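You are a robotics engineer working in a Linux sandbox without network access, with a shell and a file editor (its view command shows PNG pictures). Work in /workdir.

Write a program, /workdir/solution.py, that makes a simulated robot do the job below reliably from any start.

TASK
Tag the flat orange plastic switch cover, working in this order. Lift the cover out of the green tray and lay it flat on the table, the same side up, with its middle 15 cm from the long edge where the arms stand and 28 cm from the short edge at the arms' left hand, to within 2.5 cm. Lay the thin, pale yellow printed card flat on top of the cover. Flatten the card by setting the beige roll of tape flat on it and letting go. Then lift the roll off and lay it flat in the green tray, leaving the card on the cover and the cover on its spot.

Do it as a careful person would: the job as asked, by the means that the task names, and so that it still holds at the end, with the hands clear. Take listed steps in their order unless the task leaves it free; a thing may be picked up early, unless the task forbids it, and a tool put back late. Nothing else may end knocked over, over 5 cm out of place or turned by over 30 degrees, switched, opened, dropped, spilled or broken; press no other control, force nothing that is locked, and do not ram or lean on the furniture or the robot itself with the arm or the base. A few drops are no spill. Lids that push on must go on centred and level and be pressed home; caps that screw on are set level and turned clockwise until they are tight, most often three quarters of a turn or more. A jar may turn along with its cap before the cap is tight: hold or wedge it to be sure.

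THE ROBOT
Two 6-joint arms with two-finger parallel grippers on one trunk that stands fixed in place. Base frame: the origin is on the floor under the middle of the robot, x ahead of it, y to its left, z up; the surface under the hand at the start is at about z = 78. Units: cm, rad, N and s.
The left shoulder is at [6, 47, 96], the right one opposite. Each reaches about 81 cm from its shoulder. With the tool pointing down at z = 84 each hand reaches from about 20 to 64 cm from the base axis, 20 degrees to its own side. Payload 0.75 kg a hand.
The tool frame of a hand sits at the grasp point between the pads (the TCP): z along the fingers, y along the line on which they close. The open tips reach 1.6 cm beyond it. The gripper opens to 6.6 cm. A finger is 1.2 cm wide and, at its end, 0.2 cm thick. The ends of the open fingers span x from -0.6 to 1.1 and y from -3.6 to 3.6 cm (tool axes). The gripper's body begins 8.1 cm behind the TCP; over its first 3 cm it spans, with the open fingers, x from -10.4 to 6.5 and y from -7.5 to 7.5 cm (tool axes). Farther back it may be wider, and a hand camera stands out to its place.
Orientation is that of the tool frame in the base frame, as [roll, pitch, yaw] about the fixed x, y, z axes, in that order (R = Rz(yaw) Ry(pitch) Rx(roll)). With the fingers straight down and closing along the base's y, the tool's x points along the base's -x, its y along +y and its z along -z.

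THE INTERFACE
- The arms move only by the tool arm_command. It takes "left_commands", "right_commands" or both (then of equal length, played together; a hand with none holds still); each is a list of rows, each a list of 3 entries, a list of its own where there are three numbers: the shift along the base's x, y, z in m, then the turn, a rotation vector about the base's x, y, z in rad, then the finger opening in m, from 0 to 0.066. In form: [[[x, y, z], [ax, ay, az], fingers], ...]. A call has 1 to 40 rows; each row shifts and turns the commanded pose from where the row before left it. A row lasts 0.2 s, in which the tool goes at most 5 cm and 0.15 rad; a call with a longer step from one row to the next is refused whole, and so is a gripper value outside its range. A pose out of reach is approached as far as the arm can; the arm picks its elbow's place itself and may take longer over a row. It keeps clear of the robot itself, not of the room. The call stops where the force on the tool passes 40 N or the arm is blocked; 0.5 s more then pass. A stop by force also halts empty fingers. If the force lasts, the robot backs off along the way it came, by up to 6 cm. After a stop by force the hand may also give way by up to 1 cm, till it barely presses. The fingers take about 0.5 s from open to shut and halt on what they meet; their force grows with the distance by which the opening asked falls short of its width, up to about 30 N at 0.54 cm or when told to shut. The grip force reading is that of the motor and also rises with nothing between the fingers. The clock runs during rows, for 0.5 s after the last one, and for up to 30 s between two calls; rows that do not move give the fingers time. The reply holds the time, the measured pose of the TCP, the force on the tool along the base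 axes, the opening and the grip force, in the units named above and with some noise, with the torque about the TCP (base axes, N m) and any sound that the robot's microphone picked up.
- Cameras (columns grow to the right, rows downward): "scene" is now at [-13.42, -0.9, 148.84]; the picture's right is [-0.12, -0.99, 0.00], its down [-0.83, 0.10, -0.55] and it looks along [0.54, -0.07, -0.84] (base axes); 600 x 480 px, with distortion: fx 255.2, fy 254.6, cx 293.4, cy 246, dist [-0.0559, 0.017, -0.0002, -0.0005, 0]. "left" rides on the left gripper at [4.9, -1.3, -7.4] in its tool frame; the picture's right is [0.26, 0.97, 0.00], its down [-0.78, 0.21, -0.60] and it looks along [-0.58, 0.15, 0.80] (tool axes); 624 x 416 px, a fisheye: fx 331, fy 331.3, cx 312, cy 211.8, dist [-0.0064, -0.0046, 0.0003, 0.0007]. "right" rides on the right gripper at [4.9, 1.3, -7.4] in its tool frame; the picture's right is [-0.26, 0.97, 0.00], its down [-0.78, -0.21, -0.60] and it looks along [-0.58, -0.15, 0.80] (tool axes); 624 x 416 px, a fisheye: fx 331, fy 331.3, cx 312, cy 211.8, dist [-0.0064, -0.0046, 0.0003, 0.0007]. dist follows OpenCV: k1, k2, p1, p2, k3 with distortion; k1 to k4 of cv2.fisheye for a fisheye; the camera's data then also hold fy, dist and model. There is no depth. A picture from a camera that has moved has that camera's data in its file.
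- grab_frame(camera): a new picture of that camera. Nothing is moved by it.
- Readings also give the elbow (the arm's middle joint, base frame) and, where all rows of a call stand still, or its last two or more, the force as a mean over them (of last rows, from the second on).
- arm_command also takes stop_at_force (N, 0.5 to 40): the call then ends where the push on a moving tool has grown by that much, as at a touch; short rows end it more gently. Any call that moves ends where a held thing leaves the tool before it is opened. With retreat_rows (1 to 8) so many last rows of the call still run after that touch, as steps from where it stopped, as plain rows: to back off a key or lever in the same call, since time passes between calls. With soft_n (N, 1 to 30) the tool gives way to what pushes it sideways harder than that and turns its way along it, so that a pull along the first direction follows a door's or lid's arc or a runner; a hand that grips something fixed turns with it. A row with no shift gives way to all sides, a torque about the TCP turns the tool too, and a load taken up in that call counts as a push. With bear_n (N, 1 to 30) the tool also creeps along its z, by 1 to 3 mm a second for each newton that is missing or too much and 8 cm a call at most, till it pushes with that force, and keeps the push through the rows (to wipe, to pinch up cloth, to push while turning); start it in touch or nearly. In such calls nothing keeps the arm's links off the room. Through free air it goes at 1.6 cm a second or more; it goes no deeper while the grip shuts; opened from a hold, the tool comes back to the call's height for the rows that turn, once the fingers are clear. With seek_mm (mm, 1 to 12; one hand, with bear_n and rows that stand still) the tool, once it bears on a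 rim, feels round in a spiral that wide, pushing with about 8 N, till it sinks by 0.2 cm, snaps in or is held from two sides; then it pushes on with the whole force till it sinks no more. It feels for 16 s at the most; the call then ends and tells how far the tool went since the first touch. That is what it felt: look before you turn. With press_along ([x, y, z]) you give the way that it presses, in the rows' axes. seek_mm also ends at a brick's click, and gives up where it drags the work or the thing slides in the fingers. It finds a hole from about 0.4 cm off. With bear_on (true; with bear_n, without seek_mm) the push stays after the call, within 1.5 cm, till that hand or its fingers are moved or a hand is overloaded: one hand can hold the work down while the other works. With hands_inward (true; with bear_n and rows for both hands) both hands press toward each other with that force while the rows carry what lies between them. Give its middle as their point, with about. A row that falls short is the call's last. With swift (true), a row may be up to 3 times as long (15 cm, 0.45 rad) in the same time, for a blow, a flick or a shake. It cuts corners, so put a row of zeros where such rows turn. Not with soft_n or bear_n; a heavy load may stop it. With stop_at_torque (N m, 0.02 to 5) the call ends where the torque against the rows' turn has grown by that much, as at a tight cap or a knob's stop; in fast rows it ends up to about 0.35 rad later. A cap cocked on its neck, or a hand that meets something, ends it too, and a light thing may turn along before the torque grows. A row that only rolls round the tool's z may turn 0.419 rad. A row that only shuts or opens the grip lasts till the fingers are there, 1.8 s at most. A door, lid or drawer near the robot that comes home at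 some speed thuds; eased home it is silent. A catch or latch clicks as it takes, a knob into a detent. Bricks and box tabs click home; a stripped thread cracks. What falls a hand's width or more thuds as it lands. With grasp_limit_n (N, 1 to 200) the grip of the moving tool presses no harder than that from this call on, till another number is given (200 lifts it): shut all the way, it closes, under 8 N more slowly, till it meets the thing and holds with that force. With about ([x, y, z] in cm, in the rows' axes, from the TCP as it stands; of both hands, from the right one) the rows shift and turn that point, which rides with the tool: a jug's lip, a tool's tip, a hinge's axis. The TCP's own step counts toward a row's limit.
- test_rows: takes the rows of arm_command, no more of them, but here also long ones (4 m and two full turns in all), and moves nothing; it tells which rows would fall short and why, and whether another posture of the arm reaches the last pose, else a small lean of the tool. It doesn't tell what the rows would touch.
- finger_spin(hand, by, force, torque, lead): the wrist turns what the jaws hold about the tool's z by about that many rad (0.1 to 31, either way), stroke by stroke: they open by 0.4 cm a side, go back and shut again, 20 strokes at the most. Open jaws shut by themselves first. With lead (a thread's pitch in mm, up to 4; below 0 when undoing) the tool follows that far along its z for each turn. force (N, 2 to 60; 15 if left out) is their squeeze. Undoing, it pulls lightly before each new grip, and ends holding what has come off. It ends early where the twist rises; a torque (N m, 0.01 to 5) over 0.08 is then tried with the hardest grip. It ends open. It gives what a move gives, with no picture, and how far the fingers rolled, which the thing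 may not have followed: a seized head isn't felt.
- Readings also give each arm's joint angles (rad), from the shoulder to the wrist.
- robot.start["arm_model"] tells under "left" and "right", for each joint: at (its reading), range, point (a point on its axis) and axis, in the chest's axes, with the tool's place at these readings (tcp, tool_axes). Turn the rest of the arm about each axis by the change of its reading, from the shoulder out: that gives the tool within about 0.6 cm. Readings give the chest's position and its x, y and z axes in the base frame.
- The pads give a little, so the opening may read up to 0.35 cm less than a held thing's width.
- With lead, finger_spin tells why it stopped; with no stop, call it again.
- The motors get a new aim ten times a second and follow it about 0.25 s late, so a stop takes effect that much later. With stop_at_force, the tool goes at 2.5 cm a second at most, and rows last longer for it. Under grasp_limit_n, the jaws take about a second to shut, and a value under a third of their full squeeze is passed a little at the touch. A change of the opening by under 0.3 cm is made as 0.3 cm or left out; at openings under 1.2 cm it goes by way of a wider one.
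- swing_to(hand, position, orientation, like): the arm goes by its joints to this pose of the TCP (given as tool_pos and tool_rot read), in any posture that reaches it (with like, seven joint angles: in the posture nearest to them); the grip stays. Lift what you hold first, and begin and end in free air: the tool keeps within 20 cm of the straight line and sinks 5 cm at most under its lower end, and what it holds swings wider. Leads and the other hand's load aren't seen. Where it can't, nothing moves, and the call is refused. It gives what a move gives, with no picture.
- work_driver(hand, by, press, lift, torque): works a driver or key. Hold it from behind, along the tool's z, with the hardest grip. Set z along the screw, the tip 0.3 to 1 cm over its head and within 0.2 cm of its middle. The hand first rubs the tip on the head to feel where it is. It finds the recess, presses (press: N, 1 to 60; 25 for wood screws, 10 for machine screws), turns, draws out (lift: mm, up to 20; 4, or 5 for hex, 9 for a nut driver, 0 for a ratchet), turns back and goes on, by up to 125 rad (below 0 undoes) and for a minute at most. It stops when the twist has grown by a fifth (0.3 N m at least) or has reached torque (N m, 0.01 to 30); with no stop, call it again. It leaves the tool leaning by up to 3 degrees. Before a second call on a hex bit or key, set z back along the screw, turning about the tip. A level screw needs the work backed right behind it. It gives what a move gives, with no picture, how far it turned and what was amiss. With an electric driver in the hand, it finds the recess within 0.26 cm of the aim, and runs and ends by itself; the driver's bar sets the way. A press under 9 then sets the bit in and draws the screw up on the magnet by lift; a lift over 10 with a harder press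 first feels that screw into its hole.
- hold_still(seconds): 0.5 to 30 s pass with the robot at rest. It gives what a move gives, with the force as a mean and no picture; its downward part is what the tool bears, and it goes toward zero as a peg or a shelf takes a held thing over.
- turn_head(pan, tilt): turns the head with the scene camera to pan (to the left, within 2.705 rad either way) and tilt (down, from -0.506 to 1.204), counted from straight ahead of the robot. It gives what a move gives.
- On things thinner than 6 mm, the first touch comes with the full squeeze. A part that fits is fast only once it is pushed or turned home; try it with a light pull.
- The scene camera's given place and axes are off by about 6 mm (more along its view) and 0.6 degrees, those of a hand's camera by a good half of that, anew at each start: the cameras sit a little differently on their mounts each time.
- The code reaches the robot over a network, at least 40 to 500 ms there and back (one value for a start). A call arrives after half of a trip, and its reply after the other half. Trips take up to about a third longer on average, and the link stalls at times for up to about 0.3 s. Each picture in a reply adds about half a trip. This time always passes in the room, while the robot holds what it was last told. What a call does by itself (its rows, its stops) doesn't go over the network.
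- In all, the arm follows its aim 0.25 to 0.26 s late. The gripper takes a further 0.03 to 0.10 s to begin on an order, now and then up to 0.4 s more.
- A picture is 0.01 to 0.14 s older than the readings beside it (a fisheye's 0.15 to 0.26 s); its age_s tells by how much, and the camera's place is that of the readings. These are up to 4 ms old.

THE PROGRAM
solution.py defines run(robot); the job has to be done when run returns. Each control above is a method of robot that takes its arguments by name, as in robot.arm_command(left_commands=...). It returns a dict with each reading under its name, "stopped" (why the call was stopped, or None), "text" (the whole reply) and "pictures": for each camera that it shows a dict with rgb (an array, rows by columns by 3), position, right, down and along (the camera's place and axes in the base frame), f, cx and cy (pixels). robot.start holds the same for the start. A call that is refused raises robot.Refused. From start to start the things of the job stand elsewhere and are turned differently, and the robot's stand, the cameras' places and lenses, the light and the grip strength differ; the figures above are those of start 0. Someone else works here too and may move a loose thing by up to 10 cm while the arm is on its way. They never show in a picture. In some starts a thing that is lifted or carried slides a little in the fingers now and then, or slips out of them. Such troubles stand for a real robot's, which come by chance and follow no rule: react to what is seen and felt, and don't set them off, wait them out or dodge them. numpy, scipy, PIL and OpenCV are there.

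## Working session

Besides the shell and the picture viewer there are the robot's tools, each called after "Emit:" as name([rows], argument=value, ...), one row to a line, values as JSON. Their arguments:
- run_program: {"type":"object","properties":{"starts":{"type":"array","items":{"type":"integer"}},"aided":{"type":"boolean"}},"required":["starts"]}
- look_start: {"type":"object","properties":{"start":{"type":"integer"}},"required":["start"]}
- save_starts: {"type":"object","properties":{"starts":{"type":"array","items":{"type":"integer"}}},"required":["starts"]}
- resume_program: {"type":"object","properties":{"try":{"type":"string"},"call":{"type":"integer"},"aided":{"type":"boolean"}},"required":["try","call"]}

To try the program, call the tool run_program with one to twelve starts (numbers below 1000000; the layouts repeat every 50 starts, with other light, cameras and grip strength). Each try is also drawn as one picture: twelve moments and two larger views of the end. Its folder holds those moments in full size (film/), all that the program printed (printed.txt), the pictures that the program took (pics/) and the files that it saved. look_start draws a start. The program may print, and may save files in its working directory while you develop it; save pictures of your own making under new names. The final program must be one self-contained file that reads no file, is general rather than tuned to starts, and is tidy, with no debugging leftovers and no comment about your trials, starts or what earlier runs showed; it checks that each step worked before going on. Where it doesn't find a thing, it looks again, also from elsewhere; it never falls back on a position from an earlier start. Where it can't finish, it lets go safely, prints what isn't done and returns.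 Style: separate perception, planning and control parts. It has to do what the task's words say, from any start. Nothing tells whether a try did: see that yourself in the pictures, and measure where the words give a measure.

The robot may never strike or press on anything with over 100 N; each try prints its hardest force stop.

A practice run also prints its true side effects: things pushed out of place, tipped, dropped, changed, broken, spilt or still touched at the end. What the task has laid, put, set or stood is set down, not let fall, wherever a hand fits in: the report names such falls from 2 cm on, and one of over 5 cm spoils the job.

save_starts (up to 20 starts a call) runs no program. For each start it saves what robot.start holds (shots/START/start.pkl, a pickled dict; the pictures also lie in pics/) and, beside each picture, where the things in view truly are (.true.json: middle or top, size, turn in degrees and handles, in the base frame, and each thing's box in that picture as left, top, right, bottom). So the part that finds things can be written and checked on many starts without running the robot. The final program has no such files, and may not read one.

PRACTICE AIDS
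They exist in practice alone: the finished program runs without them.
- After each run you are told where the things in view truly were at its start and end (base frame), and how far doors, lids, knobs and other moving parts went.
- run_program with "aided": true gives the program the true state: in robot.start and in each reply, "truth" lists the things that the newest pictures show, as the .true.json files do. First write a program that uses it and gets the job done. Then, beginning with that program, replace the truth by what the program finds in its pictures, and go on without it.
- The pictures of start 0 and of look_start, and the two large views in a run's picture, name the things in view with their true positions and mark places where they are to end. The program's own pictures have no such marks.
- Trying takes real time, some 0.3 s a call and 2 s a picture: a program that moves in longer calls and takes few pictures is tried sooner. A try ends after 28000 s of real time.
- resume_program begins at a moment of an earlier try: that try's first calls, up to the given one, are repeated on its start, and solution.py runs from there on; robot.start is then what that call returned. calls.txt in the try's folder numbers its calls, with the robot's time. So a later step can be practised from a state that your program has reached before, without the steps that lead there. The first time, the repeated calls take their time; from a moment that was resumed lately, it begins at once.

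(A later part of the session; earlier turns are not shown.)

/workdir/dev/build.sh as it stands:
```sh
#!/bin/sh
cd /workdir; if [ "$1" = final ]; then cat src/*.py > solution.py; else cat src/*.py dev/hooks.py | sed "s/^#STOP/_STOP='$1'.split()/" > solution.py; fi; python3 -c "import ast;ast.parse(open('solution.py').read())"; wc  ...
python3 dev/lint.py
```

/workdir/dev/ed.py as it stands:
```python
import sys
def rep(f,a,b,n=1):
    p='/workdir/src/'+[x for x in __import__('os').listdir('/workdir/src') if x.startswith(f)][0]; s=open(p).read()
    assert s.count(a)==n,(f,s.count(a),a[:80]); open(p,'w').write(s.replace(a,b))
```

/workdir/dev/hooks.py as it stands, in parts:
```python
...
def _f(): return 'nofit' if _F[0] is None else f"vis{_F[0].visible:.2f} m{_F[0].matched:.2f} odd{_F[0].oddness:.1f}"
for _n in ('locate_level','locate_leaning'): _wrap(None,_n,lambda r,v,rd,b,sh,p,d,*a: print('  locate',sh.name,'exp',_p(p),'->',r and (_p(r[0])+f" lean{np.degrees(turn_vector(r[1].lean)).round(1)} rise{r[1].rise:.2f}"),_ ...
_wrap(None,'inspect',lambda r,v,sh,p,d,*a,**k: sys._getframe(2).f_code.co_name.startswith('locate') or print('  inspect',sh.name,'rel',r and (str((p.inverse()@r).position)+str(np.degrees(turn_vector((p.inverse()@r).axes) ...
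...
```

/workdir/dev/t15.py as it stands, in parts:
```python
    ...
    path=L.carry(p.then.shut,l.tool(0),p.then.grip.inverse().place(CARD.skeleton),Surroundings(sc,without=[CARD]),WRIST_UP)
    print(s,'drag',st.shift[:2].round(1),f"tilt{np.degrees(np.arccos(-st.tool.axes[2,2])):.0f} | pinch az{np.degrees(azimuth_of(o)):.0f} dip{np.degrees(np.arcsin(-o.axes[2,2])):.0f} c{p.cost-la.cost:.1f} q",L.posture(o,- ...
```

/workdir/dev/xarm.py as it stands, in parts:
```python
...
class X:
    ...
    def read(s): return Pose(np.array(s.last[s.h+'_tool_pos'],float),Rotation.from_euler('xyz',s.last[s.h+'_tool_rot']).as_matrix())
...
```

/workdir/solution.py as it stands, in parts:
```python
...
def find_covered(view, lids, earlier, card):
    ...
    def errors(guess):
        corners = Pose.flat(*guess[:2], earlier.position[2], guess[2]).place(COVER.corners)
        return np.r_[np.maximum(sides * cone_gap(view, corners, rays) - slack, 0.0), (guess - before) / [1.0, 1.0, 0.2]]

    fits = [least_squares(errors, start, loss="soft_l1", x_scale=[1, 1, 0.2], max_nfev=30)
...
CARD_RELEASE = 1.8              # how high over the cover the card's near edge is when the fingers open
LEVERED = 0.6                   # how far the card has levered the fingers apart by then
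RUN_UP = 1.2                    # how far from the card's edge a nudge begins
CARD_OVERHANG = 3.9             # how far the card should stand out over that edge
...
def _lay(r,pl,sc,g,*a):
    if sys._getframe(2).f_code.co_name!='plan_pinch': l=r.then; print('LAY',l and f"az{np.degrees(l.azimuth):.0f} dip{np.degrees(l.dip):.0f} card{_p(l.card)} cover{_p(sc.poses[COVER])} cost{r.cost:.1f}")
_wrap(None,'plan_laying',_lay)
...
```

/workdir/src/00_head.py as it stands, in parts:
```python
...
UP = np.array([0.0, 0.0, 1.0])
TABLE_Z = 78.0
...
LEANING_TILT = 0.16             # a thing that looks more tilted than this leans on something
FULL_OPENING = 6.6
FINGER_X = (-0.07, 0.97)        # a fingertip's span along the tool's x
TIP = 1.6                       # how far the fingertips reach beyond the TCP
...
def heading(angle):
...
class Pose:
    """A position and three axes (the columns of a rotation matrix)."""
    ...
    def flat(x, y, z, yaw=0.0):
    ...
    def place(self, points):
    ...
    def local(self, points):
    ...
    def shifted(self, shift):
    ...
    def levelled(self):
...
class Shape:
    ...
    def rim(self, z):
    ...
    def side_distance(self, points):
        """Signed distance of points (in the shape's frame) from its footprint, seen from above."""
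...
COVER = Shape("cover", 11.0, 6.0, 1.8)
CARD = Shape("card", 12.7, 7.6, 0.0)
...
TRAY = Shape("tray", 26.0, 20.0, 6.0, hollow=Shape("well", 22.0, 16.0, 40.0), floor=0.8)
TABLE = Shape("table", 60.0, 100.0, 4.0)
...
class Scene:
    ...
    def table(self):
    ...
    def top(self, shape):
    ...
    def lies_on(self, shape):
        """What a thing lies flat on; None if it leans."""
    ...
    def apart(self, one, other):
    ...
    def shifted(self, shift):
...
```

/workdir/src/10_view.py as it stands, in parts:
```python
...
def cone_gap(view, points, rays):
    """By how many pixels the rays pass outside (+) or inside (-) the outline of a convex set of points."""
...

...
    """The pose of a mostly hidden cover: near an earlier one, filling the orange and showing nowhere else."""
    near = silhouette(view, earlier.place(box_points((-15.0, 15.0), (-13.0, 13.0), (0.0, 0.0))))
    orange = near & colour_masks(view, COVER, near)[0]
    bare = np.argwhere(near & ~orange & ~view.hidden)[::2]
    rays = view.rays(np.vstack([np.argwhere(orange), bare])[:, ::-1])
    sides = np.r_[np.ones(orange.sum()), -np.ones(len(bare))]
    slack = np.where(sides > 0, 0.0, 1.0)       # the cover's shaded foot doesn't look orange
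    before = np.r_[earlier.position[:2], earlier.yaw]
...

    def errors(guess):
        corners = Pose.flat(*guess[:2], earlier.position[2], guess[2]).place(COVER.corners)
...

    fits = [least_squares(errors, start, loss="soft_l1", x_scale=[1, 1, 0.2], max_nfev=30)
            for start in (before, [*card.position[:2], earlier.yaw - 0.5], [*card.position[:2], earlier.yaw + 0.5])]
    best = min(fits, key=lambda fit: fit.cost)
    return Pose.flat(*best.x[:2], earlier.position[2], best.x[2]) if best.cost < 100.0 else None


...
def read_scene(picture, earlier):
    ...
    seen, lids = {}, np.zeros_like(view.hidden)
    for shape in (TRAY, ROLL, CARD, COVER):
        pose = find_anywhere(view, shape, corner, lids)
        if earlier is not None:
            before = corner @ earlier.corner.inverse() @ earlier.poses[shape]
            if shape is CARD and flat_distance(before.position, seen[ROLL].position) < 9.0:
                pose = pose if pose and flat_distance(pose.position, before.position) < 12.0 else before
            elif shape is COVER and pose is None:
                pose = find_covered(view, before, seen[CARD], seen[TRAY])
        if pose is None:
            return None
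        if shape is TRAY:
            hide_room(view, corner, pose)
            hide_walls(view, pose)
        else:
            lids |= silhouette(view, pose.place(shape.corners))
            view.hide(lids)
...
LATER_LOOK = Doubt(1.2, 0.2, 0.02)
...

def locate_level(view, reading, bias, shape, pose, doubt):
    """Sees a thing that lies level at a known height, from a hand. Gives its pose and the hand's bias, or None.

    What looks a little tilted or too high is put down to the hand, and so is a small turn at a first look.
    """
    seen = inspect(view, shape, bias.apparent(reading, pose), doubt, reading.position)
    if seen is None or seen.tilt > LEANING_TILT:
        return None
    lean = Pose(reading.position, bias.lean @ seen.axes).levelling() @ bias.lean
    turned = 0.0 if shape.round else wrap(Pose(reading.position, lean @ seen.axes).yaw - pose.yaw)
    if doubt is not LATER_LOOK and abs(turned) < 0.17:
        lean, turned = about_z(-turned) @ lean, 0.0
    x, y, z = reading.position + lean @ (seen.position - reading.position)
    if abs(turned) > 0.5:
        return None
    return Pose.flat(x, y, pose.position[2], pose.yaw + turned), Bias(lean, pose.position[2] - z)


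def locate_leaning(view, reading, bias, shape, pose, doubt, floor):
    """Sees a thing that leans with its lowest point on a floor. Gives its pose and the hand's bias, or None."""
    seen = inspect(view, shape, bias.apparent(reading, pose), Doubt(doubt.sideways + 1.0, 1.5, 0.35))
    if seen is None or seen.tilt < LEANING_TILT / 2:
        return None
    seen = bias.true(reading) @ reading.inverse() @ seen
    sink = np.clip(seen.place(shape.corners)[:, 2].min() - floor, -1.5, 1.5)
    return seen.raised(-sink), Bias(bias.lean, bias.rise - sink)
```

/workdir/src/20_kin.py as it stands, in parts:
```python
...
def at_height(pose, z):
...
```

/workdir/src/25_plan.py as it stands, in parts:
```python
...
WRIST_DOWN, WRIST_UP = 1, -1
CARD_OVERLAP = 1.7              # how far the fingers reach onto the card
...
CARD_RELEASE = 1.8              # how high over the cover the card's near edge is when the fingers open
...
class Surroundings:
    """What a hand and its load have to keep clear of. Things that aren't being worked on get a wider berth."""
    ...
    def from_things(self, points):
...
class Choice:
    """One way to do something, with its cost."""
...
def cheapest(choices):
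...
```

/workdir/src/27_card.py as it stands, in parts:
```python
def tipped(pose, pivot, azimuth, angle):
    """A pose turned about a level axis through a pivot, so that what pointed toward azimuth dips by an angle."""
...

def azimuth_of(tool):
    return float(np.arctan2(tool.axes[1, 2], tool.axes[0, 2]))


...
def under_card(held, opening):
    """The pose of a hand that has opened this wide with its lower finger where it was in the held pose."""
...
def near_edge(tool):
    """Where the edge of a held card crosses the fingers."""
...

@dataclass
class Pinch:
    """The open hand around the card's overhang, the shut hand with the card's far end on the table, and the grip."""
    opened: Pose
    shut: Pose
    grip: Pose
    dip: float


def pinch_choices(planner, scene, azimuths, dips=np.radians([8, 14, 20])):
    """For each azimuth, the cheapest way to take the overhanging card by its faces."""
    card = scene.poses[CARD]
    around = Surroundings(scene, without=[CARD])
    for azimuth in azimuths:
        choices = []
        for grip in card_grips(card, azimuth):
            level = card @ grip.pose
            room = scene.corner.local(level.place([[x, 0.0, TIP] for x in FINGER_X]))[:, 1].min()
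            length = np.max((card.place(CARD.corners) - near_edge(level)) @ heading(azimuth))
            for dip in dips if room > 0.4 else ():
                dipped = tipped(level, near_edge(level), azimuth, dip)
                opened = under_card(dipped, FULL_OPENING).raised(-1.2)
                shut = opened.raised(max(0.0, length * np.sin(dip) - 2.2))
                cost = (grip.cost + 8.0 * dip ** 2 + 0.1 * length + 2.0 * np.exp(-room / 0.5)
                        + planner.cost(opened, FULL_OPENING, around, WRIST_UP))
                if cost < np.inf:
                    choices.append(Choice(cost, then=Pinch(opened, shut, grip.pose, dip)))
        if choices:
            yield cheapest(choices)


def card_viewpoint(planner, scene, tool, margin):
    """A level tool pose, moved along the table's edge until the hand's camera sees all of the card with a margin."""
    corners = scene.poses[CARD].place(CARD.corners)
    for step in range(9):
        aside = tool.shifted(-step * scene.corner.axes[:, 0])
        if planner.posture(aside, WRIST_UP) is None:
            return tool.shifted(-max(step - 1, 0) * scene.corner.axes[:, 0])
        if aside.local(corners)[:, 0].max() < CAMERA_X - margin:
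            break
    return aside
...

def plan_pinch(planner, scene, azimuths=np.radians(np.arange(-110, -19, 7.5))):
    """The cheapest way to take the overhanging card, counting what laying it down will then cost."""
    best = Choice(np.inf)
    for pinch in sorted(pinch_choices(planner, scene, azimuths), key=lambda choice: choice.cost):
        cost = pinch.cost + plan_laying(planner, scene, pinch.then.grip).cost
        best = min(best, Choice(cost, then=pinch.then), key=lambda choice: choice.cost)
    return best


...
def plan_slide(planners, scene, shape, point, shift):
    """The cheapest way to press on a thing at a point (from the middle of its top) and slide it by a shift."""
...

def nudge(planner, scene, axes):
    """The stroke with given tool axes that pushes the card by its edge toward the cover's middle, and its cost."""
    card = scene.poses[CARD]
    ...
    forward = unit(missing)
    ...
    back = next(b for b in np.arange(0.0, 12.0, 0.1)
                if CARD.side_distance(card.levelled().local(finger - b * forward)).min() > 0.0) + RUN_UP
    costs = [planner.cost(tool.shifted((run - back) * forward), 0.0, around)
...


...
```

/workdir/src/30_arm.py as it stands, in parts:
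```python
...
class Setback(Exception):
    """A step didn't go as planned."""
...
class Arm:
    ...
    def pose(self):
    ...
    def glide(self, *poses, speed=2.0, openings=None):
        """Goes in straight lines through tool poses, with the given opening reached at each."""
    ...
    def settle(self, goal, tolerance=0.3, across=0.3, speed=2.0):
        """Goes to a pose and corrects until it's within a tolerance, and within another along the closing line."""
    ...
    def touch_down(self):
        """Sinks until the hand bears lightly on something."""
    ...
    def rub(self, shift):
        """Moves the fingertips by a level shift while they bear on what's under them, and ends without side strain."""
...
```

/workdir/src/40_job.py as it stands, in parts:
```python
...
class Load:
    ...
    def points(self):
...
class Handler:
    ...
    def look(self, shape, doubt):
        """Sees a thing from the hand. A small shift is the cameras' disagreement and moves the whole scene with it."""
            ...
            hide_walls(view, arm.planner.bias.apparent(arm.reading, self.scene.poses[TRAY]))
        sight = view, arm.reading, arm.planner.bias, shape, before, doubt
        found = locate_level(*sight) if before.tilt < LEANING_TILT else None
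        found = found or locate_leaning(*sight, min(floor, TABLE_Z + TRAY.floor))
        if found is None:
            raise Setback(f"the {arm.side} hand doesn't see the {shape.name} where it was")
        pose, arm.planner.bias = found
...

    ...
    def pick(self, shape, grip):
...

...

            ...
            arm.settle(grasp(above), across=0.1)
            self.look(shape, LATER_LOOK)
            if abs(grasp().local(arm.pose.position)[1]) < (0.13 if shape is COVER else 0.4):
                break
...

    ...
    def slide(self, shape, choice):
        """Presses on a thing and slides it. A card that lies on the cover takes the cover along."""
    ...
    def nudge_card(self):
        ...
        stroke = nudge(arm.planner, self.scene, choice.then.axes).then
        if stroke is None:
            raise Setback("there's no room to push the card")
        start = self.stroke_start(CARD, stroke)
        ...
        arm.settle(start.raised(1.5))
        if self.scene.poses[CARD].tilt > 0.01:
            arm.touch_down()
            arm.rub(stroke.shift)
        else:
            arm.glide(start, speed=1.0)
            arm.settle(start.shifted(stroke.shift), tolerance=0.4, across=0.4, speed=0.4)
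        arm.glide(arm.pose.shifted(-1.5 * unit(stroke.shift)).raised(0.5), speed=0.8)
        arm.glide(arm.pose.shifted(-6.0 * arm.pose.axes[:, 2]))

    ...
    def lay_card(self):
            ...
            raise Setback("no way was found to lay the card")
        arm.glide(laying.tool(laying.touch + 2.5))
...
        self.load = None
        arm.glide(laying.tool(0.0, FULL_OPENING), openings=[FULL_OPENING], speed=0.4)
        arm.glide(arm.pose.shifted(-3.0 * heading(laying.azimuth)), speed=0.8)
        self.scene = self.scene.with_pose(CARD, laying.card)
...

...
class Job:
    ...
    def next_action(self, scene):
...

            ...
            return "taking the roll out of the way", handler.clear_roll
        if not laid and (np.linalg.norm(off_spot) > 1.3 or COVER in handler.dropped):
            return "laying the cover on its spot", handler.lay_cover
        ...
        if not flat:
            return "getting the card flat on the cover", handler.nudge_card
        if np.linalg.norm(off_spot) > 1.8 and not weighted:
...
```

```bash
cd /workdir; python3 - <<'P'
exec(open('dev/ed.py').read())
rep('10','''def find_covered(view, earlier, card):
    """The pose of a mostly hidden cover: near an earlier one, filling the orange and showing nowhere else."""''','''def find_covered(view, earlier, card, tray):
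    """The pose of a mostly hidden cover: near an earlier one, filling the orange and showing nowhere else."""''')
rep('10','''    before = np.r_[earlier.position[:2], earlier.yaw]
''','''    before = np.r_[earlier.position[:2], earlier.yaw]
    walled = 10.0 * (TRAY.side_distance(tray.local(earlier.position)) < 0.0)
''')
rep('10','''        return np.r_[np.maximum(sides * cone_gap(view, corners, rays) - slack, 0.0), (guess - before) / [1.0, 1.0, 0.2]]
''','''        return np.r_[np.maximum(sides * cone_gap(view, corners, rays) - slack, 0.0), (guess - before) / [1.0, 1.0, 0.2],
                     walled * np.maximum(TRAY.hollow.side_distance(tray.local(corners)), 0.0)]
''')
rep('10','find_covered(view, before, seen[CARD])','find_covered(view, before, seen[CARD], seen[TRAY])')

# laying
s=open('src/27_card.py').read()
a=s.index('@dataclass\nclass Laying'); b=s.index('def plan_pinch')
s=s[:a]+'''@dataclass
class Laying:
    """The card's final pose, the grip, and the way down: the card pivots on the cover while the hand's dip grows."""
    card: Pose
    grip: Pose
    azimuth: float
    reach: float        # from the card's near edge to the pivot
    tilt: float         # of the card and the hand when the card first touches
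    dip: float          # of the hand when it lets go

    @property
    def touch(self):
        return self.reach * np.sin(self.tilt)

    def tool(self, height, opening=None):
        """The tool pose when the card's near edge is so high over the cover; it levers shut fingers a little apart."""
        level = self.card @ self.grip
        tilt = np.arcsin(min(height, self.touch) / self.reach)
        dip = np.interp(height, [CARD_RELEASE, self.touch], [self.dip, self.tilt])
        shift = height * UP + self.reach * (1.0 - np.cos(tilt)) * heading(self.azimuth)
        opening = CARD_OVERLAP * np.sin(dip - tilt) if opening is None else opening
        return under_card(tipped(level, near_edge(level), self.azimuth, dip).shifted(shift), opening)

    def viewpoint(self):
        """The tool pose from which the hand's camera sees the whole cover below the held card."""
        axes = self.tool(0.0).axes
        return Pose(self.card.position - axes @ [-0.5, 6.5, 10.5], axes)

    def stations(self):
        """Tool poses along the way, with the fingers' opening at each."""
        lowered = self.tool(0.0, FULL_OPENING)
        return [(self.viewpoint(), 0.0), (self.tool(self.touch), 0.0), (self.tool(CARD_RELEASE), 0.0),
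                (lowered, FULL_OPENING), (lowered.shifted(-2.0 * heading(self.azimuth)), FULL_OPENING)]


def pivot_reach(cover, card, edge, azimuth):
    """How far from its near edge a laid card last lies on the cover, and how far it stands out beyond that."""
    corners = card.place(CARD.corners)
    outlines = (points[:, :2].astype(np.float32) for points in (corners, cover.place(COVER.rim(0.0))))
    shared = cv2.intersectConvexConvex(*outlines)[1][:, 0]
    reach = np.max((shared - edge[:2]) @ heading(azimuth)[:2])
    return reach, np.max((corners - edge) @ heading(azimuth)) - reach


def plan_laying(planner, scene, grip, azimuths=np.radians(np.arange(-150, 61, 7.5))):
    """The cheapest way to lay the held card on the cover: far end first, with the lower finger ending beside it."""
    cover = scene.poses[COVER]
    around = Surroundings(scene, without=[CARD], close=[COVER])
    others = Surroundings(scene, without=[CARD, COVER])
    choices = []
    for azimuth in azimuths:
        centred = Pose.flat(*scene.top(COVER), azimuth - azimuth_of(grip))
        for offset in np.arange(0.0, 2.1, 0.2):
            card = centred.shifted(-offset * heading(azimuth))
            if COVER.side_distance(cover.local((card @ grip).place([[x, 0.0, TIP] for x in FINGER_X]))).min() > 0.3:
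                break
        if others.from_things(card.place(CARD.skeleton)).min() < -0.3:
            continue
        reach, beyond = pivot_reach(cover, card, near_edge(card @ grip), azimuth)
        for tilt, dip in np.radians([(22, 32), (22, 38), (27, 32), (27, 38), (32, 38)]):
            laying = Laying(card, grip, azimuth, reach, tilt, dip)
            if beyond * np.sin(tilt) < COVER.height - 0.4 and laying.touch > CARD_RELEASE + 0.8:
                cost = max(planner.cost(pose, opening, around, WRIST_UP) for pose, opening in laying.stations())
                wedging = 30.0 * max(0.0, tilt - 0.48)      # a steep card can make the cover shoot out from under it
                choices.append(Choice(cost + 5.0 * dip ** 2 + wedging + offset + 0.5 * beyond
                                      + 2.0 * np.sin(card.yaw - cover.yaw) ** 2, then=laying))
    return cheapest(choices)


'''+s[b:]
open('src/27_card.py','w').write(s)
rep('25',"LEVERED = 0.6                   # how far the card has levered the fingers apart by then\n","")
rep('40','''        arm.glide(laying.tool(laying.touch + 2.5))
        arm.settle(laying.tool(laying.touch + 0.5), speed=1.0)
        arm.settle(laying.tool(CARD_RELEASE, LEVERED), tolerance=0.4, across=0.4, speed=0.5)
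        self.load = None
        arm.glide(laying.tool(0.0, FULL_OPENING), openings=[FULL_OPENING], speed=0.3)
''','''        arm.glide(laying.tool(laying.touch + 2.5))
        arm.settle(laying.tool(laying.touch + 0.3), speed=1.0)
        arm.glide(*map(laying.tool, np.linspace(laying.touch, CARD_RELEASE, 5)), speed=0.4)
        self.load = None
        arm.glide(laying.tool(0.0, FULL_OPENING), openings=[FULL_OPENING], speed=0.4)
''')
P
sed -i 's/b=first_touch(sc.poses\[COVER\],l.card,near_edge(l.card@l.grip),l.azimuth,l.dip)/b=pivot_reach(sc.poses[COVER],l.card,near_edge(l.card@l.grip),l.azimuth)/; s/dip{np.degrees(l.dip):.0f} off/dip{np.degrees(l.tilt):.0f}-{np.degrees(l.dip):.0f} off/' dev/sim.py
sed -i 's/dip{np.degrees(l.dip):.0f} card/dip{np.degrees(l.tilt):.0f}-{np.degrees(l.dip):.0f} r{l.reach:.1f} card/' dev/hooks.py
python3 dev/t17.py 021_start12:15 018_start13:16; cat dev/sc.py; ls shots; for k in $(seq 0 29); do grep -l "moulder table" shots/$k/pics/*.true.json >/dev/null || echo "no table $k"; done
```

```text
None [ 50.19 -26.14  78.8 ] [ 54.24 -29.96  78.  ]
None [ 48.84 -32.22  78.8 ] [ 53.73 -34.71  78.  ]
exec(open('/workdir/dev/R.py').read().split("if __name__")[0])
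def start_of(k): return pickle.load(open(f'/workdir/shots/{k%50}/start.pkl','rb'))
def planners_of(k): s=start_of(k); return [ArmPlanner(s,x) for x in ('left','right')]
def scenes(run):
    out=[];n=0
    for l in open(rdir(run)+'/dbg.txt'):
        m=re.match(r'\s*pic (\d+)',l)
        if m: n=int(m.group(1))
        if l.startswith('SURVEY'):
            P={a:Pose.flat(*map(float,b.split()),np.radians(float(c))) for a,b,c in re.findall(r'(\w+) ?\[(.*?)\]y(-?\d+)',l)}
            c=P.pop('corner'); out.append((n,Scene(c,{s:c@P[s.name] for s in (TRAY,COVER,CARD,ROLL)})))
    return out
def truth_scene(k):
    t=shot_truth(k); top=t['moulder table']['top']; sc=Scene(Pose.flat(top[0]-20,top[1]+50,TABLE_Z),{})
    for name,s in (('moulder good tray',TRAY),('blank switch cover',COVER),('head route card',CARD),('tape roll',ROLL)):
        c=t[name]['centre']; sc.poses[s]=Pose.flat(c[0],c[1],TABLE_Z+(0.8 if s is COVER else 0),np.radians(t[name]['yaw']))
    return sc
0
1
10
11
12
13
14
15
16
17
18
19
2
20
21
22
23
24
25
26
27
28
29
3
4
5
6
7
8
9
no table 19
```

```bash
cd /workdir; python3 - <<'P'
exec(open('dev/ed.py').read())
rep('27','''def nudge(planner, scene, axes):''','''def plan_pulling(planners, scene):
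    """The stroke that slides a leaning card downhill until it lies flat and free."""
    card = scene.poses[CARD]
    downhill = azimuth_of(card)
    slope = np.arange(0.0, 8.0, 0.2)[:, None] * np.cross(heading(downhill + np.pi / 2), card.axes[:, 2])
    point = slope[CARD.side_distance(slope @ card.axes) < -2.0][-1]
    around = Surroundings(scene, without=[CARD])
    for length, aside in product(np.arange(3.0, 13.0), (0.0, -0.5, 0.5, -1.0, 1.0)):
        shift = length * heading(downhill + aside)
        lying = at_height(card.levelled().shifted(shift), TABLE_Z)
        on_table = TABLE.side_distance(scene.table.local(lying.position + point)) < -1.0
        if on_table and around.from_things(lying.place(CARD.skeleton)).min() > 0.8:
            return plan_slide(planners, scene, CARD, point, shift)
    return Choice(np.inf)


def nudge(planner, scene, axes):''')
rep('27','card.levelled().local(finger','card.local(finger')
rep('27','''def azimuth_of(tool):
    return float(np.arctan2(tool.axes[1, 2], tool.axes[0, 2]))''','''def azimuth_of(pose):
    """Which way a pose's z axis points, seen from above."""
    return float(np.arctan2(pose.axes[1, 2], pose.axes[0, 2]))''')
rep('40','''        if self.scene.poses[CARD].tilt > 0.01:
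            arm.touch_down()
            arm.rub(stroke.shift)
        else:
            arm.glide(start, speed=1.0)
            arm.settle(start.shifted(stroke.shift), tolerance=0.4, across=0.4, speed=0.4)
''','''        arm.glide(start, speed=1.0)
        arm.settle(start.shifted(stroke.shift), tolerance=0.4, across=0.4, speed=0.4)
''')
rep('40','''        if stroke is None:
            raise Setback("there's no room to push the card")''','''        if stroke is None or self.scene.lies_on(CARD) is not COVER:
            raise Setback("the card can't be pushed where it lies")''')
rep('40','''        self.look(shape, LATER_LOOK)
        arm.rub(stroke.shift)''','''        if self.scene.lies_on(shape) in (TABLE, TRAY):
            self.look(shape, LATER_LOOK)
        arm.rub(stroke.shift)''')
rep('40','''        sight = view, arm.reading, arm.planner.bias, shape, before, doubt
        found = locate_level(*sight) if before.tilt < LEANING_TILT else None
        found = found or locate_leaning(*sight, min(floor, TABLE_Z + TRAY.floor))
        if found is None:
''','''        sight = view, arm.reading, arm.planner.bias, shape, doubt
        ways = [lambda: locate_level(*sight, at_height(before.levelled(), floor)),
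                lambda: locate_leaning(*sight, before, floor if support is TRAY else TABLE_Z)]
        first, second = ways if before.tilt < LEANING_TILT else ways[::-1]
        found = first() or second()
        if found is None:
''')
rep('10','def locate_level(view, reading, bias, shape, pose, doubt):','def locate_level(view, reading, bias, shape, doubt, pose):')
rep('10','def locate_leaning(view, reading, bias, shape, pose, doubt, floor):','def locate_leaning(view, reading, bias, shape, doubt, pose, floor):')
rep('40','''        if not laid and (np.linalg.norm(off_spot) > 1.3''','''        if scene.lies_on(CARD) is None:
            return "getting the card to lie flat", lambda: handler.slide(CARD, plan_pulling(handler.planners, scene))
        if not laid and (np.linalg.norm(off_spot) > 1.3''')
rep('40','"getting the card flat on the cover", handler.nudge_card','"centring the card on the cover", handler.nudge_card')
P
sed -i "s/lambda r,v,rd,b,sh,p,d,\*a: print('  locate'/lambda r,v,rd,b,sh,d,p,*a: print('  locate'/" dev/hooks.py
dev/build.sh; time python3 dev/sim.py '[0]' 0 '[k for k in range(30) if k!=19]' | cut -c1-170
```

```text
1999 solution.py
0/0 [50. -8.] c:r10 dl4 lay(az-15 dip27-38 off0.8 r8 b0.2 y22 c5) r:l42 r:r10 7s
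1/0 [44. -8.] c:r0 dl4 lay(az-7 dip22-38 off0.0 r12 b0.3 y39 c5) r:r10 r:r10 12s
2/0 [45. -3.] c:r10 dl4 lay(az-22 dip22-38 off0.0 r12 b0.2 y-40 c5) r:l20 r:r10 8s
3/0 [45. -4.] c:r10 dl3 lay(az-22 dip22-38 off0.0 r13 b0.8 y-25 c5) r:l20 r:r10 7s
4/0 [ 44. -10.] c:r0 dl4 lay(az-22 dip22-38 off0.2 r13 b1.3 y-12 c5) r:r20 r:r10 10s
5/0 [46. -4.] c:r20 dl5 lay(az-7 dip22-32 off0.8 r12 b0.7 y-8 c5) r:l20 r:r10 5s
6/0 [45. -3.] c:r10 dl6 lay(az0 dip22-32 off1.4 r13 b0.0 y-13 c5) r:l20 r:r10 8s
7/0 [45. -3.] c:r10 dl4 lay(az-15 dip27-38 off0.0 r11 b2.1 y15 c5) r:l20 r:r10 7s
8/0 [51.  2.] c:r28 dl10 lay(az15 dip22-38 off0.0 r13 b0.3 y-31 c4) r:l20 r:r28 7s
9/0 [45. -4.] c:r10 dl8 lay(az7 dip27-38 off0.0 r8 b0.0 y36 c5) r:l20 r:r10 11s
10/0 [50.  2.] c:r28 dl5 lay(az-7 dip27-38 off0.0 r8 b1.3 y34 c5) r:l20 r:r28 8s
11/0 [45. -2.] c:r20 dl7 lay(az0 dip22-38 off0.0 r12 b0.4 y-43 c5) r:l20 r:r10 5s
12/0 [46. -4.] c:r10 dl4 lay(az0 dip27-38 off0.0 r8 b0.4 y51 c5) r:l20 r:r10 6s
13/0 [50. -9.] c:r20 dl9 lay(az-15 dip27-32 off1.6 r10 b0.2 y6 c7) r:r20 r:r10 10s
14/0 [45. -6.] c:r10 dl4 lay(az-7 dip22-32 off1.0 r14 b0.2 y6 c5) r:l28 r:r10 9s
15/0 [45. -6.] c:r10 dl6 lay(az-15 dip22-38 off1.2 r13 b0.0 y-3 c5) r:r20 r:r10 8s
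16/0 [49. -3.] c:r20 dl7 lay(az0 dip27-38 off0.0 r8 b0.0 y30 c5) r:l28 r:r10 9s
17/0 [51.  1.] c:r28 dl7 lay(az-7 dip22-32 off0.2 r12 b0.6 y-46 c5) r:l20 r:r28 4s
18/0 [50. -4.] c:r20 dl3 lay(az0 dip27-38 off0.4 r8 b0.3 y21 c5) r:l35 r:r10 3s
20/0 [46. -2.] c:r20 dl5 lay(az7 dip27-38 off0.0 r9 b2.2 y26 c5) r:l20 r:r10 11s
21/0 [46. -4.] c:r10 dl5 lay(az0 dip22-32 off1.4 r13 b0.0 y-2 c5) r:l28 r:r10 7s
22/0 [49.  3.] c:r28 dl11 lay(az7 dip22-32 off0.0 r13 b0.5 y-32 c4) r:l10 r:r28 8s
23/0 [50.  2.] c:r28 dl9 lay(az7 dip22-32 off0.0 r13 b0.4 y-36 c5) r:l20 r:r20 8s
24/0 [44. -3.] c:r10 dl15 lay(az7 dip27-38 off1.4 r8 b0.1 y15 c6) r:r20 r:r10 12s
25/0 [50. 11.] c:r28 c:l10 dl10 lay(az7 dip27-38 off0.0 r9 b2.3 y15 c5) r:l10 r:l10 r:r10 15s
26/0 [44. -3.] c:r10 dl5 lay(az-15 dip22-38 off0.0 r13 b1.9 y21 c5) r:l20 r:r10 9s
27/0 [51. -3.] c:r20 dl9 lay(az0 dip22-32 off0.4 r13 b0.6 y-20 c5) r:r28 r:r10 10s
28/0 [44. -3.] c:r10 dl8 lay(az7 dip27-38 off0.0 r8 b0.3 y31 c5) r:l20 r:r10 9s
29/0 [45. -1.] c:r20 dl4 lay(az-15 dip27-38 off1.4 r11 b0.0 y-3 c5) r:l10 r:r10 14s
real	2m10.003s
user	4m2.028s
sys	0m0.177s
```

Emit:
resume_program(try="021_start13", call=105, aided=true)

```text
start 13: the program ran to its end; ended at 316 s after 66 calls; force stops 0; side effects: route card doesn't lie flat; picture: runs/022_start13/film.png
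truly, at the start (base frame, cm): blank switch cover middle [54.3, -35.0, 79.7], turned 0.0 degrees; moulder table top [55.0, -30.0, 78.0], turned 0.0 degrees; head route card middle [61.9, 9.6, 78.0], turned -171.0 degrees; tape roll middle [44.6, 3.4, 80.4], turned -179.0 degrees; moulder good tray top [54.3, -35.0, 78.8], turned 0.0 degrees; moulder good tray middle [54.3, -35.0, 81.0], turned 0.0 degrees
truly, at the end (base frame, cm): blank switch cover middle [52.8, -8.5, 78.9], turned 49.0 degrees; moulder table top [55.0, -30.0, 78.0], turned 0.0 degrees; head route card middle [48.3, -7.4, 79.4], turned -131.0 degrees; tape roll middle [67.6, -15.2, 80.4], turned 122.0 degrees; moulder good tray top [54.3, -35.0, 78.8], turned 0.0 degrees; measuring jug middle [57.3, -60.0, 85.2], turned 90.0 degrees; moulder good tray middle [54.3, -35.0, 81.0], turned 0.0 degrees
Setback: not all things were found on the table | Setback: not all things were found on the table | Setback: not all things were found on the table | Setback: not all things were found on the table | Setback: not all things were found on the table | Setback: not all things were found on the table
```

Emit:
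run_program(starts=[12,13,14,15,16,17,18,19], aided=true)

```text
start 12: the program ran to its end; ended at 231 s after 127 calls; force stops 0; side effects: none; picture: runs/023_start12/film.png
truly, at the start (base frame, cm): blank switch cover middle [53.5, -30.0, 79.7], turned 0.0 degrees; moulder table top [50.0, -25.0, 78.0], turned 0.0 degrees; head route card middle [64.1, 17.6, 78.0], turned 45.0 degrees; tape roll middle [43.5, 9.9, 80.4], turned -110.0 degrees; moulder good tray top [53.5, -30.0, 78.8], turned 0.0 degrees; moulder good tray middle [53.5, -30.0, 81.0], turned 0.0 degrees
truly, at the end (base frame, cm): blank switch cover middle [44.3, -2.8, 78.9], turned 91.0 degrees; moulder table top [50.0, -25.0, 78.0], turned 0.0 degrees; head route card middle [44.8, -2.8, 79.8], turned 95.0 degrees; tape roll middle [53.3, -29.9, 81.2], turned -103.0 degrees; moulder good tray top [53.5, -30.0, 78.8], turned 0.0 degrees; measuring jug middle [56.5, -55.0, 85.2], turned 90.0 degrees; moulder good tray middle [53.5, -30.0, 81.0], turned 0.0 degrees
Done.

start 13: the program ran to its end; ended at 459 s after 231 calls; force stops 0; side effects: none; picture: runs/023_start13/film.png
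truly, at the start (base frame, cm): blank switch cover middle [54.3, -35.0, 79.7], turned 0.0 degrees; moulder table top [55.0, -30.0, 78.0], turned 0.0 degrees; head route card middle [61.9, 9.6, 78.0], turned -171.0 degrees; tape roll middle [44.6, 3.4, 80.4], turned -179.0 degrees; moulder good tray top [54.3, -35.0, 78.8], turned 0.0 degrees; moulder good tray middle [54.3, -35.0, 81.0], turned 0.0 degrees
truly, at the end (base frame, cm): blank switch cover middle [49.4, -8.4, 78.9], turned 46.0 degrees; moulder table top [55.0, -30.0, 78.0], turned 0.0 degrees; head route card middle [48.3, -9.1, 79.8], turned -153.0 degrees; tape roll middle [54.0, -34.8, 81.2], turned -177.0 degrees; moulder good tray top [54.3, -35.0, 78.8], turned 0.0 degrees; measuring jug middle [57.3, -60.0, 85.2], turned 90.0 degrees; moulder good tray middle [54.3, -35.0, 81.0], turned 0.0 degrees
Setback: the right hand doesn't see the cover where it was | Setback: the right hand doesn't see the cover where it was | Setback: the right hand doesn't see the cover where it was | Setback: the right hand doesn't see the cover where it was | Setback: the right hand doesn't see the cover where it was | Done.

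start 14: the program ran to its end; ended at 230 s after 130 calls; force stops 0; side effects: none; picture: runs/023_start14/film.png
truly, at the start (base frame, cm): blank switch cover middle [53.3, -35.0, 79.7], turned 0.0 degrees; moulder table top [50.0, -30.0, 78.0], turned 0.0 degrees; head route card middle [62.0, 12.6, 78.0], turned 131.0 degrees; tape roll middle [41.2, 9.6, 80.4], turned 143.0 degrees; moulder good tray top [53.3, -35.0, 78.8], turned 0.0 degrees; moulder good tray middle [53.3, -35.0, 81.0], turned 0.0 degrees
truly, at the end (base frame, cm): blank switch cover middle [44.8, -7.7, 78.9], turned 0.0 degrees; moulder table top [50.0, -30.0, 78.0], turned 0.0 degrees; head route card middle [44.3, -7.8, 79.8], turned -175.0 degrees; tape roll middle [53.1, -35.0, 81.2], turned 88.0 degrees; moulder good tray top [53.3, -35.0, 78.8], turned 0.0 degrees; measuring jug middle [56.3, -60.0, 85.2], turned 90.0 degrees; moulder good tray middle [53.3, -35.0, 81.0], turned 0.0 degrees
Done.

start 15: the program ran to its end; ended at 263 s after 158 calls; force stops 0; side effects: none; picture: runs/023_start15/film.png
truly, at the start (base frame, cm): blank switch cover middle [49.8, -35.0, 79.7], turned 0.0 degrees; moulder table top [50.0, -30.0, 78.0], turned 0.0 degrees; head route card middle [54.9, 10.9, 78.0], turned 104.0 degrees; tape roll middle [40.4, 5.9, 80.4], turned 180.0 degrees; moulder good tray top [49.8, -35.0, 78.8], turned 0.0 degrees; moulder good tray middle [49.8, -35.0, 81.0], turned 0.0 degrees; measuring jug middle [52.8, -60.0, 85.2], turned 90.0 degrees
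truly, at the end (base frame, cm): blank switch cover middle [44.9, -7.7, 78.9], turned -13.0 degrees; moulder table top [50.0, -30.0, 78.0], turned 0.0 degrees; head route card middle [43.8, -7.3, 79.8], turned 169.0 degrees; tape roll middle [49.9, -34.9, 81.2], turned -157.0 degrees; moulder good tray top [49.8, -35.0, 78.8], turned 0.0 degrees; measuring jug middle [52.8, -60.0, 85.2], turned 90.0 degrees; moulder good tray middle [49.8, -35.0, 81.0], turned 0.0 degrees
Setback: the right hand doesn't see the cover where it was | Done.

start 16: the program ran to its end; ended at 237 s after 134 calls; force stops 0; side effects: none; picture: runs/023_start16/film.png
truly, at the start (base frame, cm): blank switch cover middle [55.6, -30.0, 79.7], turned 0.0 degrees; moulder table top [55.0, -25.0, 78.0], turned 0.0 degrees; head route card middle [67.6, 20.1, 78.0], turned 25.0 degrees; tape roll middle [41.9, 12.0, 80.4], turned -178.0 degrees; moulder good tray top [55.6, -30.0, 78.8], turned 0.0 degrees; moulder good tray middle [55.6, -30.0, 81.0], turned 0.0 degrees
truly, at the end (base frame, cm): blank switch cover middle [49.9, -2.1, 78.9], turned 45.0 degrees; moulder table top [55.0, -25.0, 78.0], turned 0.0 degrees; head route card middle [50.9, -2.1, 79.8], turned 74.0 degrees; tape roll middle [55.3, -30.1, 81.2], turned -121.0 degrees; moulder good tray top [55.6, -30.0, 78.8], turned 0.0 degrees; measuring jug middle [58.6, -55.0, 85.2], turned 90.0 degrees; moulder good tray middle [55.6, -30.0, 81.0], turned 0.0 degrees
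Done.

start 17: the program ran to its end; ended at 258 s after 133 calls; force stops 0; side effects: none; picture: runs/023_start17/film.png
truly, at the start (base frame, cm): blank switch cover middle [53.7, -25.0, 79.7], turned 0.0 degrees; moulder table top [55.0, -20.0, 78.0], turned 0.0 degrees; head route card middle [60.7, 20.5, 78.0], turned 104.0 degrees; tape roll middle [45.3, 12.8, 80.4], turned -85.0 degrees; moulder good tray top [53.7, -25.0, 78.8], turned 0.0 degrees; moulder good tray middle [53.7, -25.0, 81.0], turned 0.0 degrees
truly, at the end (base frame, cm): blank switch cover middle [49.2, 2.5, 78.9], turned 45.0 degrees; moulder table top [55.0, -20.0, 78.0], turned 0.0 degrees; head route card middle [49.7, 2.9, 79.8], turned -176.0 degrees; tape roll middle [54.4, -24.9, 81.2], turned -59.0 degrees; moulder good tray top [53.7, -25.0, 78.8], turned 0.0 degrees; measuring jug middle [56.7, -50.0, 85.2], turned 90.0 degrees; moulder good tray middle [53.7, -25.0, 81.0], turned 0.0 degrees
Done.

start 18: the program ran to its end; ended at 231 s after 102 calls; force stops 0; side effects: none; picture: runs/023_start18/film.png
truly, at the start (base frame, cm): blank switch cover middle [55.5, -30.0, 79.7], turned 0.0 degrees; moulder table top [55.0, -25.0, 78.0], turned 0.0 degrees; head route card middle [70.1, 19.7, 78.0], turned 30.0 degrees; tape roll middle [54.4, 18.2, 80.4], turned 53.0 degrees; moulder good tray top [55.5, -30.0, 78.8], turned 0.0 degrees; moulder good tray middle [55.5, -30.0, 81.0], turned 0.0 degrees
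truly, at the end (base frame, cm): blank switch cover middle [50.5, -2.3, 78.9], turned 61.0 degrees; moulder table top [55.0, -25.0, 78.0], turned 0.0 degrees; head route card middle [74.2, 15.0, 78.0], turned 30.0 degrees; tape roll middle [42.6, 8.6, 80.4], turned 64.0 degrees; moulder good tray top [55.5, -30.0, 78.8], turned 0.0 degrees; measuring jug middle [58.5, -55.0, 85.2], turned 90.0 degrees; moulder good tray middle [55.5, -30.0, 81.0], turned 0.0 degrees
Setback: the left hand doesn't see the card where it was | Setback: no way was found to get at the card | Setback: no way was found to get at the card | Setback: no way was found to get at the card | Setback: no way was found to get at the card | Setback: no way was found to get at the card

start 19: the program ran to its end; ended at 268 s after 156 calls; force stops 0; side effects: none; picture: runs/023_start19/film.png
truly, at the start (base frame, cm): blank switch cover middle [45.0, -33.1, 79.7], turned 0.0 degrees; head route card middle [63.8, 15.3, 78.0], turned 119.0 degrees; tape roll middle [39.0, 11.2, 80.4], turned 115.0 degrees; moulder good tray top [45.0, -33.1, 78.8], turned 0.0 degrees; moulder good tray middle [45.0, -33.1, 81.0], turned 0.0 degrees
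truly, at the end (base frame, cm): blank switch cover middle [44.9, -2.8, 78.9], turned 14.0 degrees; moulder table top [50.0, -25.0, 78.0], turned 0.0 degrees; head route card middle [44.9, -3.4, 79.8], turned 163.0 degrees; tape roll middle [45.1, -33.4, 81.2], turned 80.0 degrees; moulder good tray top [45.0, -33.1, 78.8], turned 0.0 degrees; measuring jug middle [48.0, -58.0, 85.2], turned 90.0 degrees; moulder good tray middle [45.0, -33.1, 81.0], turned 0.0 degrees
Setback: the left hand doesn't see the card where it was | Done.
```

```bash
cd /workdir; dev/lg.sh 023_start13 0 62 | grep -v "^ \[" | cut -c1-170; echo; dev/lg.sh 023_start18 36 200 | grep -v "^ \[\|inspect\|pic" | cut -c1-170 | head -20
```

```text
pic 4 scene cover[54.3, -35.0, 79.7]y0t0z[78.8, 80.6] card[61.9, 9.6, 78.0]y-171t0z[78.0, 78.0] roll[44.6, 3.4, 80.4]y-179t0z[78.0, 82.8]
SURVEY corner [33.01 19.8 78. ]y1 tray[ 20.1 -54.72 0. ]y-1 cover[ 19.79 -54.98 0.8 ]y-2 card[ 28.03 -10.61 0. ]y10 roll[ 10.89 -16.56 0. ]y1
STEP laying the cover on its spot
LEG cover right tilt20lo [ 53.4 -34.96 78.8 ]y-2 -> [48.31 -8.03 78. ]y45
pic 7 right 
 locate cover exp [ 53.4 -34.96 78.8 ]y-2 -> [ 54.22 -35.39 78.8 ]y-2 lean[-3.2 -1. 1.7] rise0.07 vis1.00 m1.00 odd0.7
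pic 8 scene 
 inspect cover rel None nofit
pic 11 right cover[60.0, -40.1, 79.7]y-1t0z[78.8, 80.6]
 locate cover exp [ 54.22 -35.39 78.8 ]y-2 -> None nofit
 locate cover exp [ 54.22 -35.39 78.8 ]y-2 -> None nofit
Setback: the right hand doesn't see the cover where it was
pic 15 scene 
SURVEY corner [33.01 19.8 78. ]y1 tray[ 20.1 -54.73 0. ]y-1 cover[ 25.57 -60.1 0.8 ]y-3 card[ 28.06 -10.67 0. ]y9 roll[ 10.89 -16.56 0. ]y3
STEP laying the cover on its spot
LEG cover None
pic 18 right 
 locate cover exp [ 59.24 -40.02 78.8 ]y-2 -> [ 59.91 -40.64 78.8 ]y-2 lean[-3.3 -0.8 1.6] rise0.08 vis0.53 m1.00 odd0.8
pic 19 scene 
 inspect cover rel [ 0.05 -0.08 -0. ][-0. 0. -1.6] vis0.70 m1.00 odd0.1
pic 24 right cover[60.1, -40.1, 79.7]y-1t0z[78.8, 80.6]
 locate cover exp [ 59.91 -40.64 78.8 ]y-2 -> None nofit
 locate cover exp [ 59.91 -40.64 78.8 ]y-2 -> None vis0.47 m0.70 odd0.0
Setback: the right hand doesn't see the cover where it was
pic 29 scene cover[58.8, -39.9, 79.7]y-1t0z[78.8, 80.6]
SURVEY corner [33.25 19.8 78. ]y1 tray[ 20. -54.67 0. ]y-1 cover[ 24.39 -59.81 0.8 ]y-3 card[ 27.84 -10.61 0. ]y9 roll[ 10.7 -16.53 0. ]y3
STEP laying the cover on its spot
LEG cover None
pic 32 right 
 locate cover exp [ 58.16 -39.79 78.8 ]y-3 -> [ 58.8 -40.07 78.8 ]y-3 lean[-2.4 -0. 1.3] rise-0.01 vis0.47 m1.00 odd0.5
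pic 33 scene 
 inspect cover rel [-0. 0.04 -0. ][ 0. 0. -0.7] vis0.82 m1.00 odd0.0
pic 38 right cover[58.9, -39.9, 79.7]y-1t0z[78.8, 80.6]
 locate cover exp [ 58.8 -40.07 78.8 ]y-3 -> None nofit
 locate cover exp [ 58.8 -40.07 78.8 ]y-3 -> None nofit
Setback: the right hand doesn't see the cover where it was
pic 43 scene cover[57.3, -40.1, 79.7]y-1t0z[78.8, 80.6]
SURVEY corner [33.01 19.8 78. ]y1 tray[ 20.13 -54.71 0. ]y-1 cover[ 23.06 -59.99 0.8 ]y-4 card[ 28.06 -10.67 0. ]y9 roll[ 10.88 -16.56 0. ]y3
STEP laying the cover on its spot
LEG cover None
pic 46 right 
 locate cover exp [ 56.72 -39.93 78.8 ]y-3 -> [ 57.44 -40.43 78.8 ]y-3 lean[-3. -0.6 0.6] rise-0.00 vis0.48 m1.00 odd0.7
pic 47 scene 
 inspect cover rel [-0.01 -0.02 -0. ][-0. 0. -1.4] vis0.73 m0.99 odd0.0
pic 52 right cover[57.4, -40.1, 79.7]y-1t0z[78.8, 80.6]
 locate cover exp [ 57.44 -40.43 78.8 ]y-3 -> None nofit
 locate cover exp [ 57.44 -40.43 78.8 ]y-3 -> None nofit
Setback: the right hand doesn't see the cover where it was
pic 57 scene cover[56.1, -39.4, 79.7]y-1t0z[78.8, 80.6]
SURVEY corner [33.11 19.67 78. ]y1 tray[ 19.9 -54.63 0. ]y-1 cover[ 21.56 -59.21 0.8 ]y-3 card[ 27.93 -10.6 0. ]y9 roll[ 10.75 -16.46 0. ]y3
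STEP laying the cover on its spot
LEG cover None
pic 60 right 
 locate cover exp [ 55.45 -39.25 78.8 ]y-3 -> [ 55.99 -39.8 78.8 ]y-3 lean[-3.1 -0.7 1.5] rise0.16 vis0.99 m1.00 odd0.3
pic 61 scene 
 inspect cover rel None vis0.42 m1.00 odd0.0

 locate card exp [70.76 21.44 78. ]y31 -> None nofit
 locate card exp [70.76 21.44 78. ]y31 -> None nofit
Setback: the left hand doesn't see the card where it was
SURVEY corner [35.2 26.68 78. ]y0 tray[ 20.61 -55.2 0. ]y-0 cover[ 15.66 -27.56 0. ]y61 card[ 39.52 -10.01 0. ]y30 roll[19.68 -6.97 0. ]y-2
STEP laying the card on the cover
PINCH None
DRAG inf None
LEG roll left tilt10lo [54.89 19.75 78. ]y-47 -> [42.21 19.69 78. ]y-45
LEG roll left tilt10lo [54.89 19.75 78. ]y-47 -> [42.21 19.69 78. ]y-45
 locate roll exp [54.89 19.75 78. ]y-47 -> [54.45 18.38 78. ]y-47 lean[ 2.5 -0.7 0. ] rise-0.12 vis0.88 m1.00 odd0.6
 locate roll exp [54.45 18.38 78. ]y-47 -> [54.34 18.42 78. ]y-47 lean[ 2.3 -0.7 0. ] rise-0.22 vis0.81 m0.97 odd0.6
SURVEY corner [34.93 26.55 78. ]y0 tray[ 20.64 -55.17 0. ]y-1 cover[ 15.81 -27.51 0. ]y61 card[ 39.74 -10.07 0. ]y30 roll[ 7.16 -7.08 0. ]y2
STEP laying the card on the cover
PINCH None
DRAG inf None
LEG roll None
LEG roll None
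LEG roll left tilt10lo [42.14 19.52 78. ]y-43 -> [42.93 10. 78. ]y-45
LEG roll left tilt10lo [42.14 19.52 78. ]y-43 -> [42.93 10. 78. ]y-45
 locate roll exp [42.14 19.52 78. ]y-43 -> [41.77 18.19 78. ]y-43 lean[ 2.4 -0.9 0. ] rise-0.09 vis0.86 m1.00 odd0.6
```

```bash
cd /workdir; python3 dev/R.py 3 0.7 023_start13:18,24,38 023_start15:11 023_start18:38 023_start19:38 2>&1 | tail -1; grep -n "Setback" -B4 runs/023_start15/dbg.txt runs/023_start19/dbg.txt runs/023_start18/dbg.txt | grep "pic\|locate" | head -12 | cut -c1-220; dev/lg.sh 023_start13 19 29 v | cut -c1-150
```

```text
KeyError: 11
runs/023_start15/dbg.txt-14-   pic 12 right coverT[54.6, -38.5, 79.7]y-2t0z[78.8, 80.6] cardT[54.9, 10.9, 78.0]y104t0z[78.0, 78.0] rollT[40.4, 5.9, 80.4]y180t0z[78.0, 82.8]
runs/023_start15/dbg.txt-15-  locate cover exp [ 50.03 -35.02  78.8 ]y-0 -> None nofit
runs/023_start15/dbg.txt-16-  locate cover exp [ 50.03 -35.02  78.8 ]y-0 -> None nofit
runs/023_start19/dbg.txt-49-   pic 39 left coverT[45.1, -2.7, 78.9]y16t0z[78.0, 79.8] cardT[63.9, 15.2, 78.0]y119t0z[78.0, 78.0] rollT[39.0, 11.2, 80.4]y115t0z[78.0, 82.8]
runs/023_start19/dbg.txt-50-  locate card exp [64.06 15.18 78.  ]y-60 -> None nofit
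runs/023_start19/dbg.txt-51-  locate card exp [64.06 15.18 78.  ]y-60 -> None nofit
runs/023_start18/dbg.txt-46-   pic 37 left coverT[50.5, -2.3, 78.9]y61t0z[78.0, 79.8] cardT[74.2, 15.0, 78.0]y30t0z[78.0, 78.0] rollT[54.4, 18.2, 80.4]y53t0z[78.0, 82.8]
runs/023_start18/dbg.txt-47-  locate card exp [70.76 21.44 78.  ]y31 -> None nofit
runs/023_start18/dbg.txt-48-  locate card exp [70.76 21.44 78.  ]y31 -> None nofit
pic 19 scene 
 inspect cover rel [ 0.05 -0.08 -0. ][-0. 0. -1.6] vis0.70 m1.00 odd0.1
 [20 t35] r at[ 59.41 -39.8 86.52] w0.00 slide err[-0.1 0.2 -0.07][-0.3 0.1 0.4]
 [21 t36] r at[ 59.53 -40.04 83.61] w0.00 slide err[ 0.02 -0.04 0.02][ 0.2 -0.3 -0.1]
 [23 t41] r at[ 59.59 -40.04 82.1 ] w0.00 touch_down F [1.03, 0.86, 8.24]
pic 24 right cover[60.1, -40.1, 79.7]y-1t0z[78.8, 80.6]
 locate cover exp [ 59.91 -40.64 78.8 ]y-2 -> None nofit
 locate cover exp [ 59.91 -40.64 78.8 ]y-2 -> None vis0.47 m0.70 odd0.0
Setback: the right hand doesn't see the cover where it was
 [25 t44] r at[ 59.83 -40.16 82.6 ] w2.43 grip 2.5 0.0
 [26 t46] r at[ 59.65 -40.28 89.65] w2.50 rise err[-0.18 -0.12 -0.95][-0. 1.3 -0.7]
pic 29 scene cover[58.8, -39.9, 79.7]y-1t0z[78.8, 80.6]
SURVEY corner [33.25 19.8 78. ]y1 tray[ 20. -54.67 0. ]y-1 cover[ 24.39 -59.81 0.8 ]y-3 card[ 27.84 -10.61 0. ]y9 roll[ 10.7 -16.53 0. ]y3
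STEP laying the cover on its spot
LEG cover None
```

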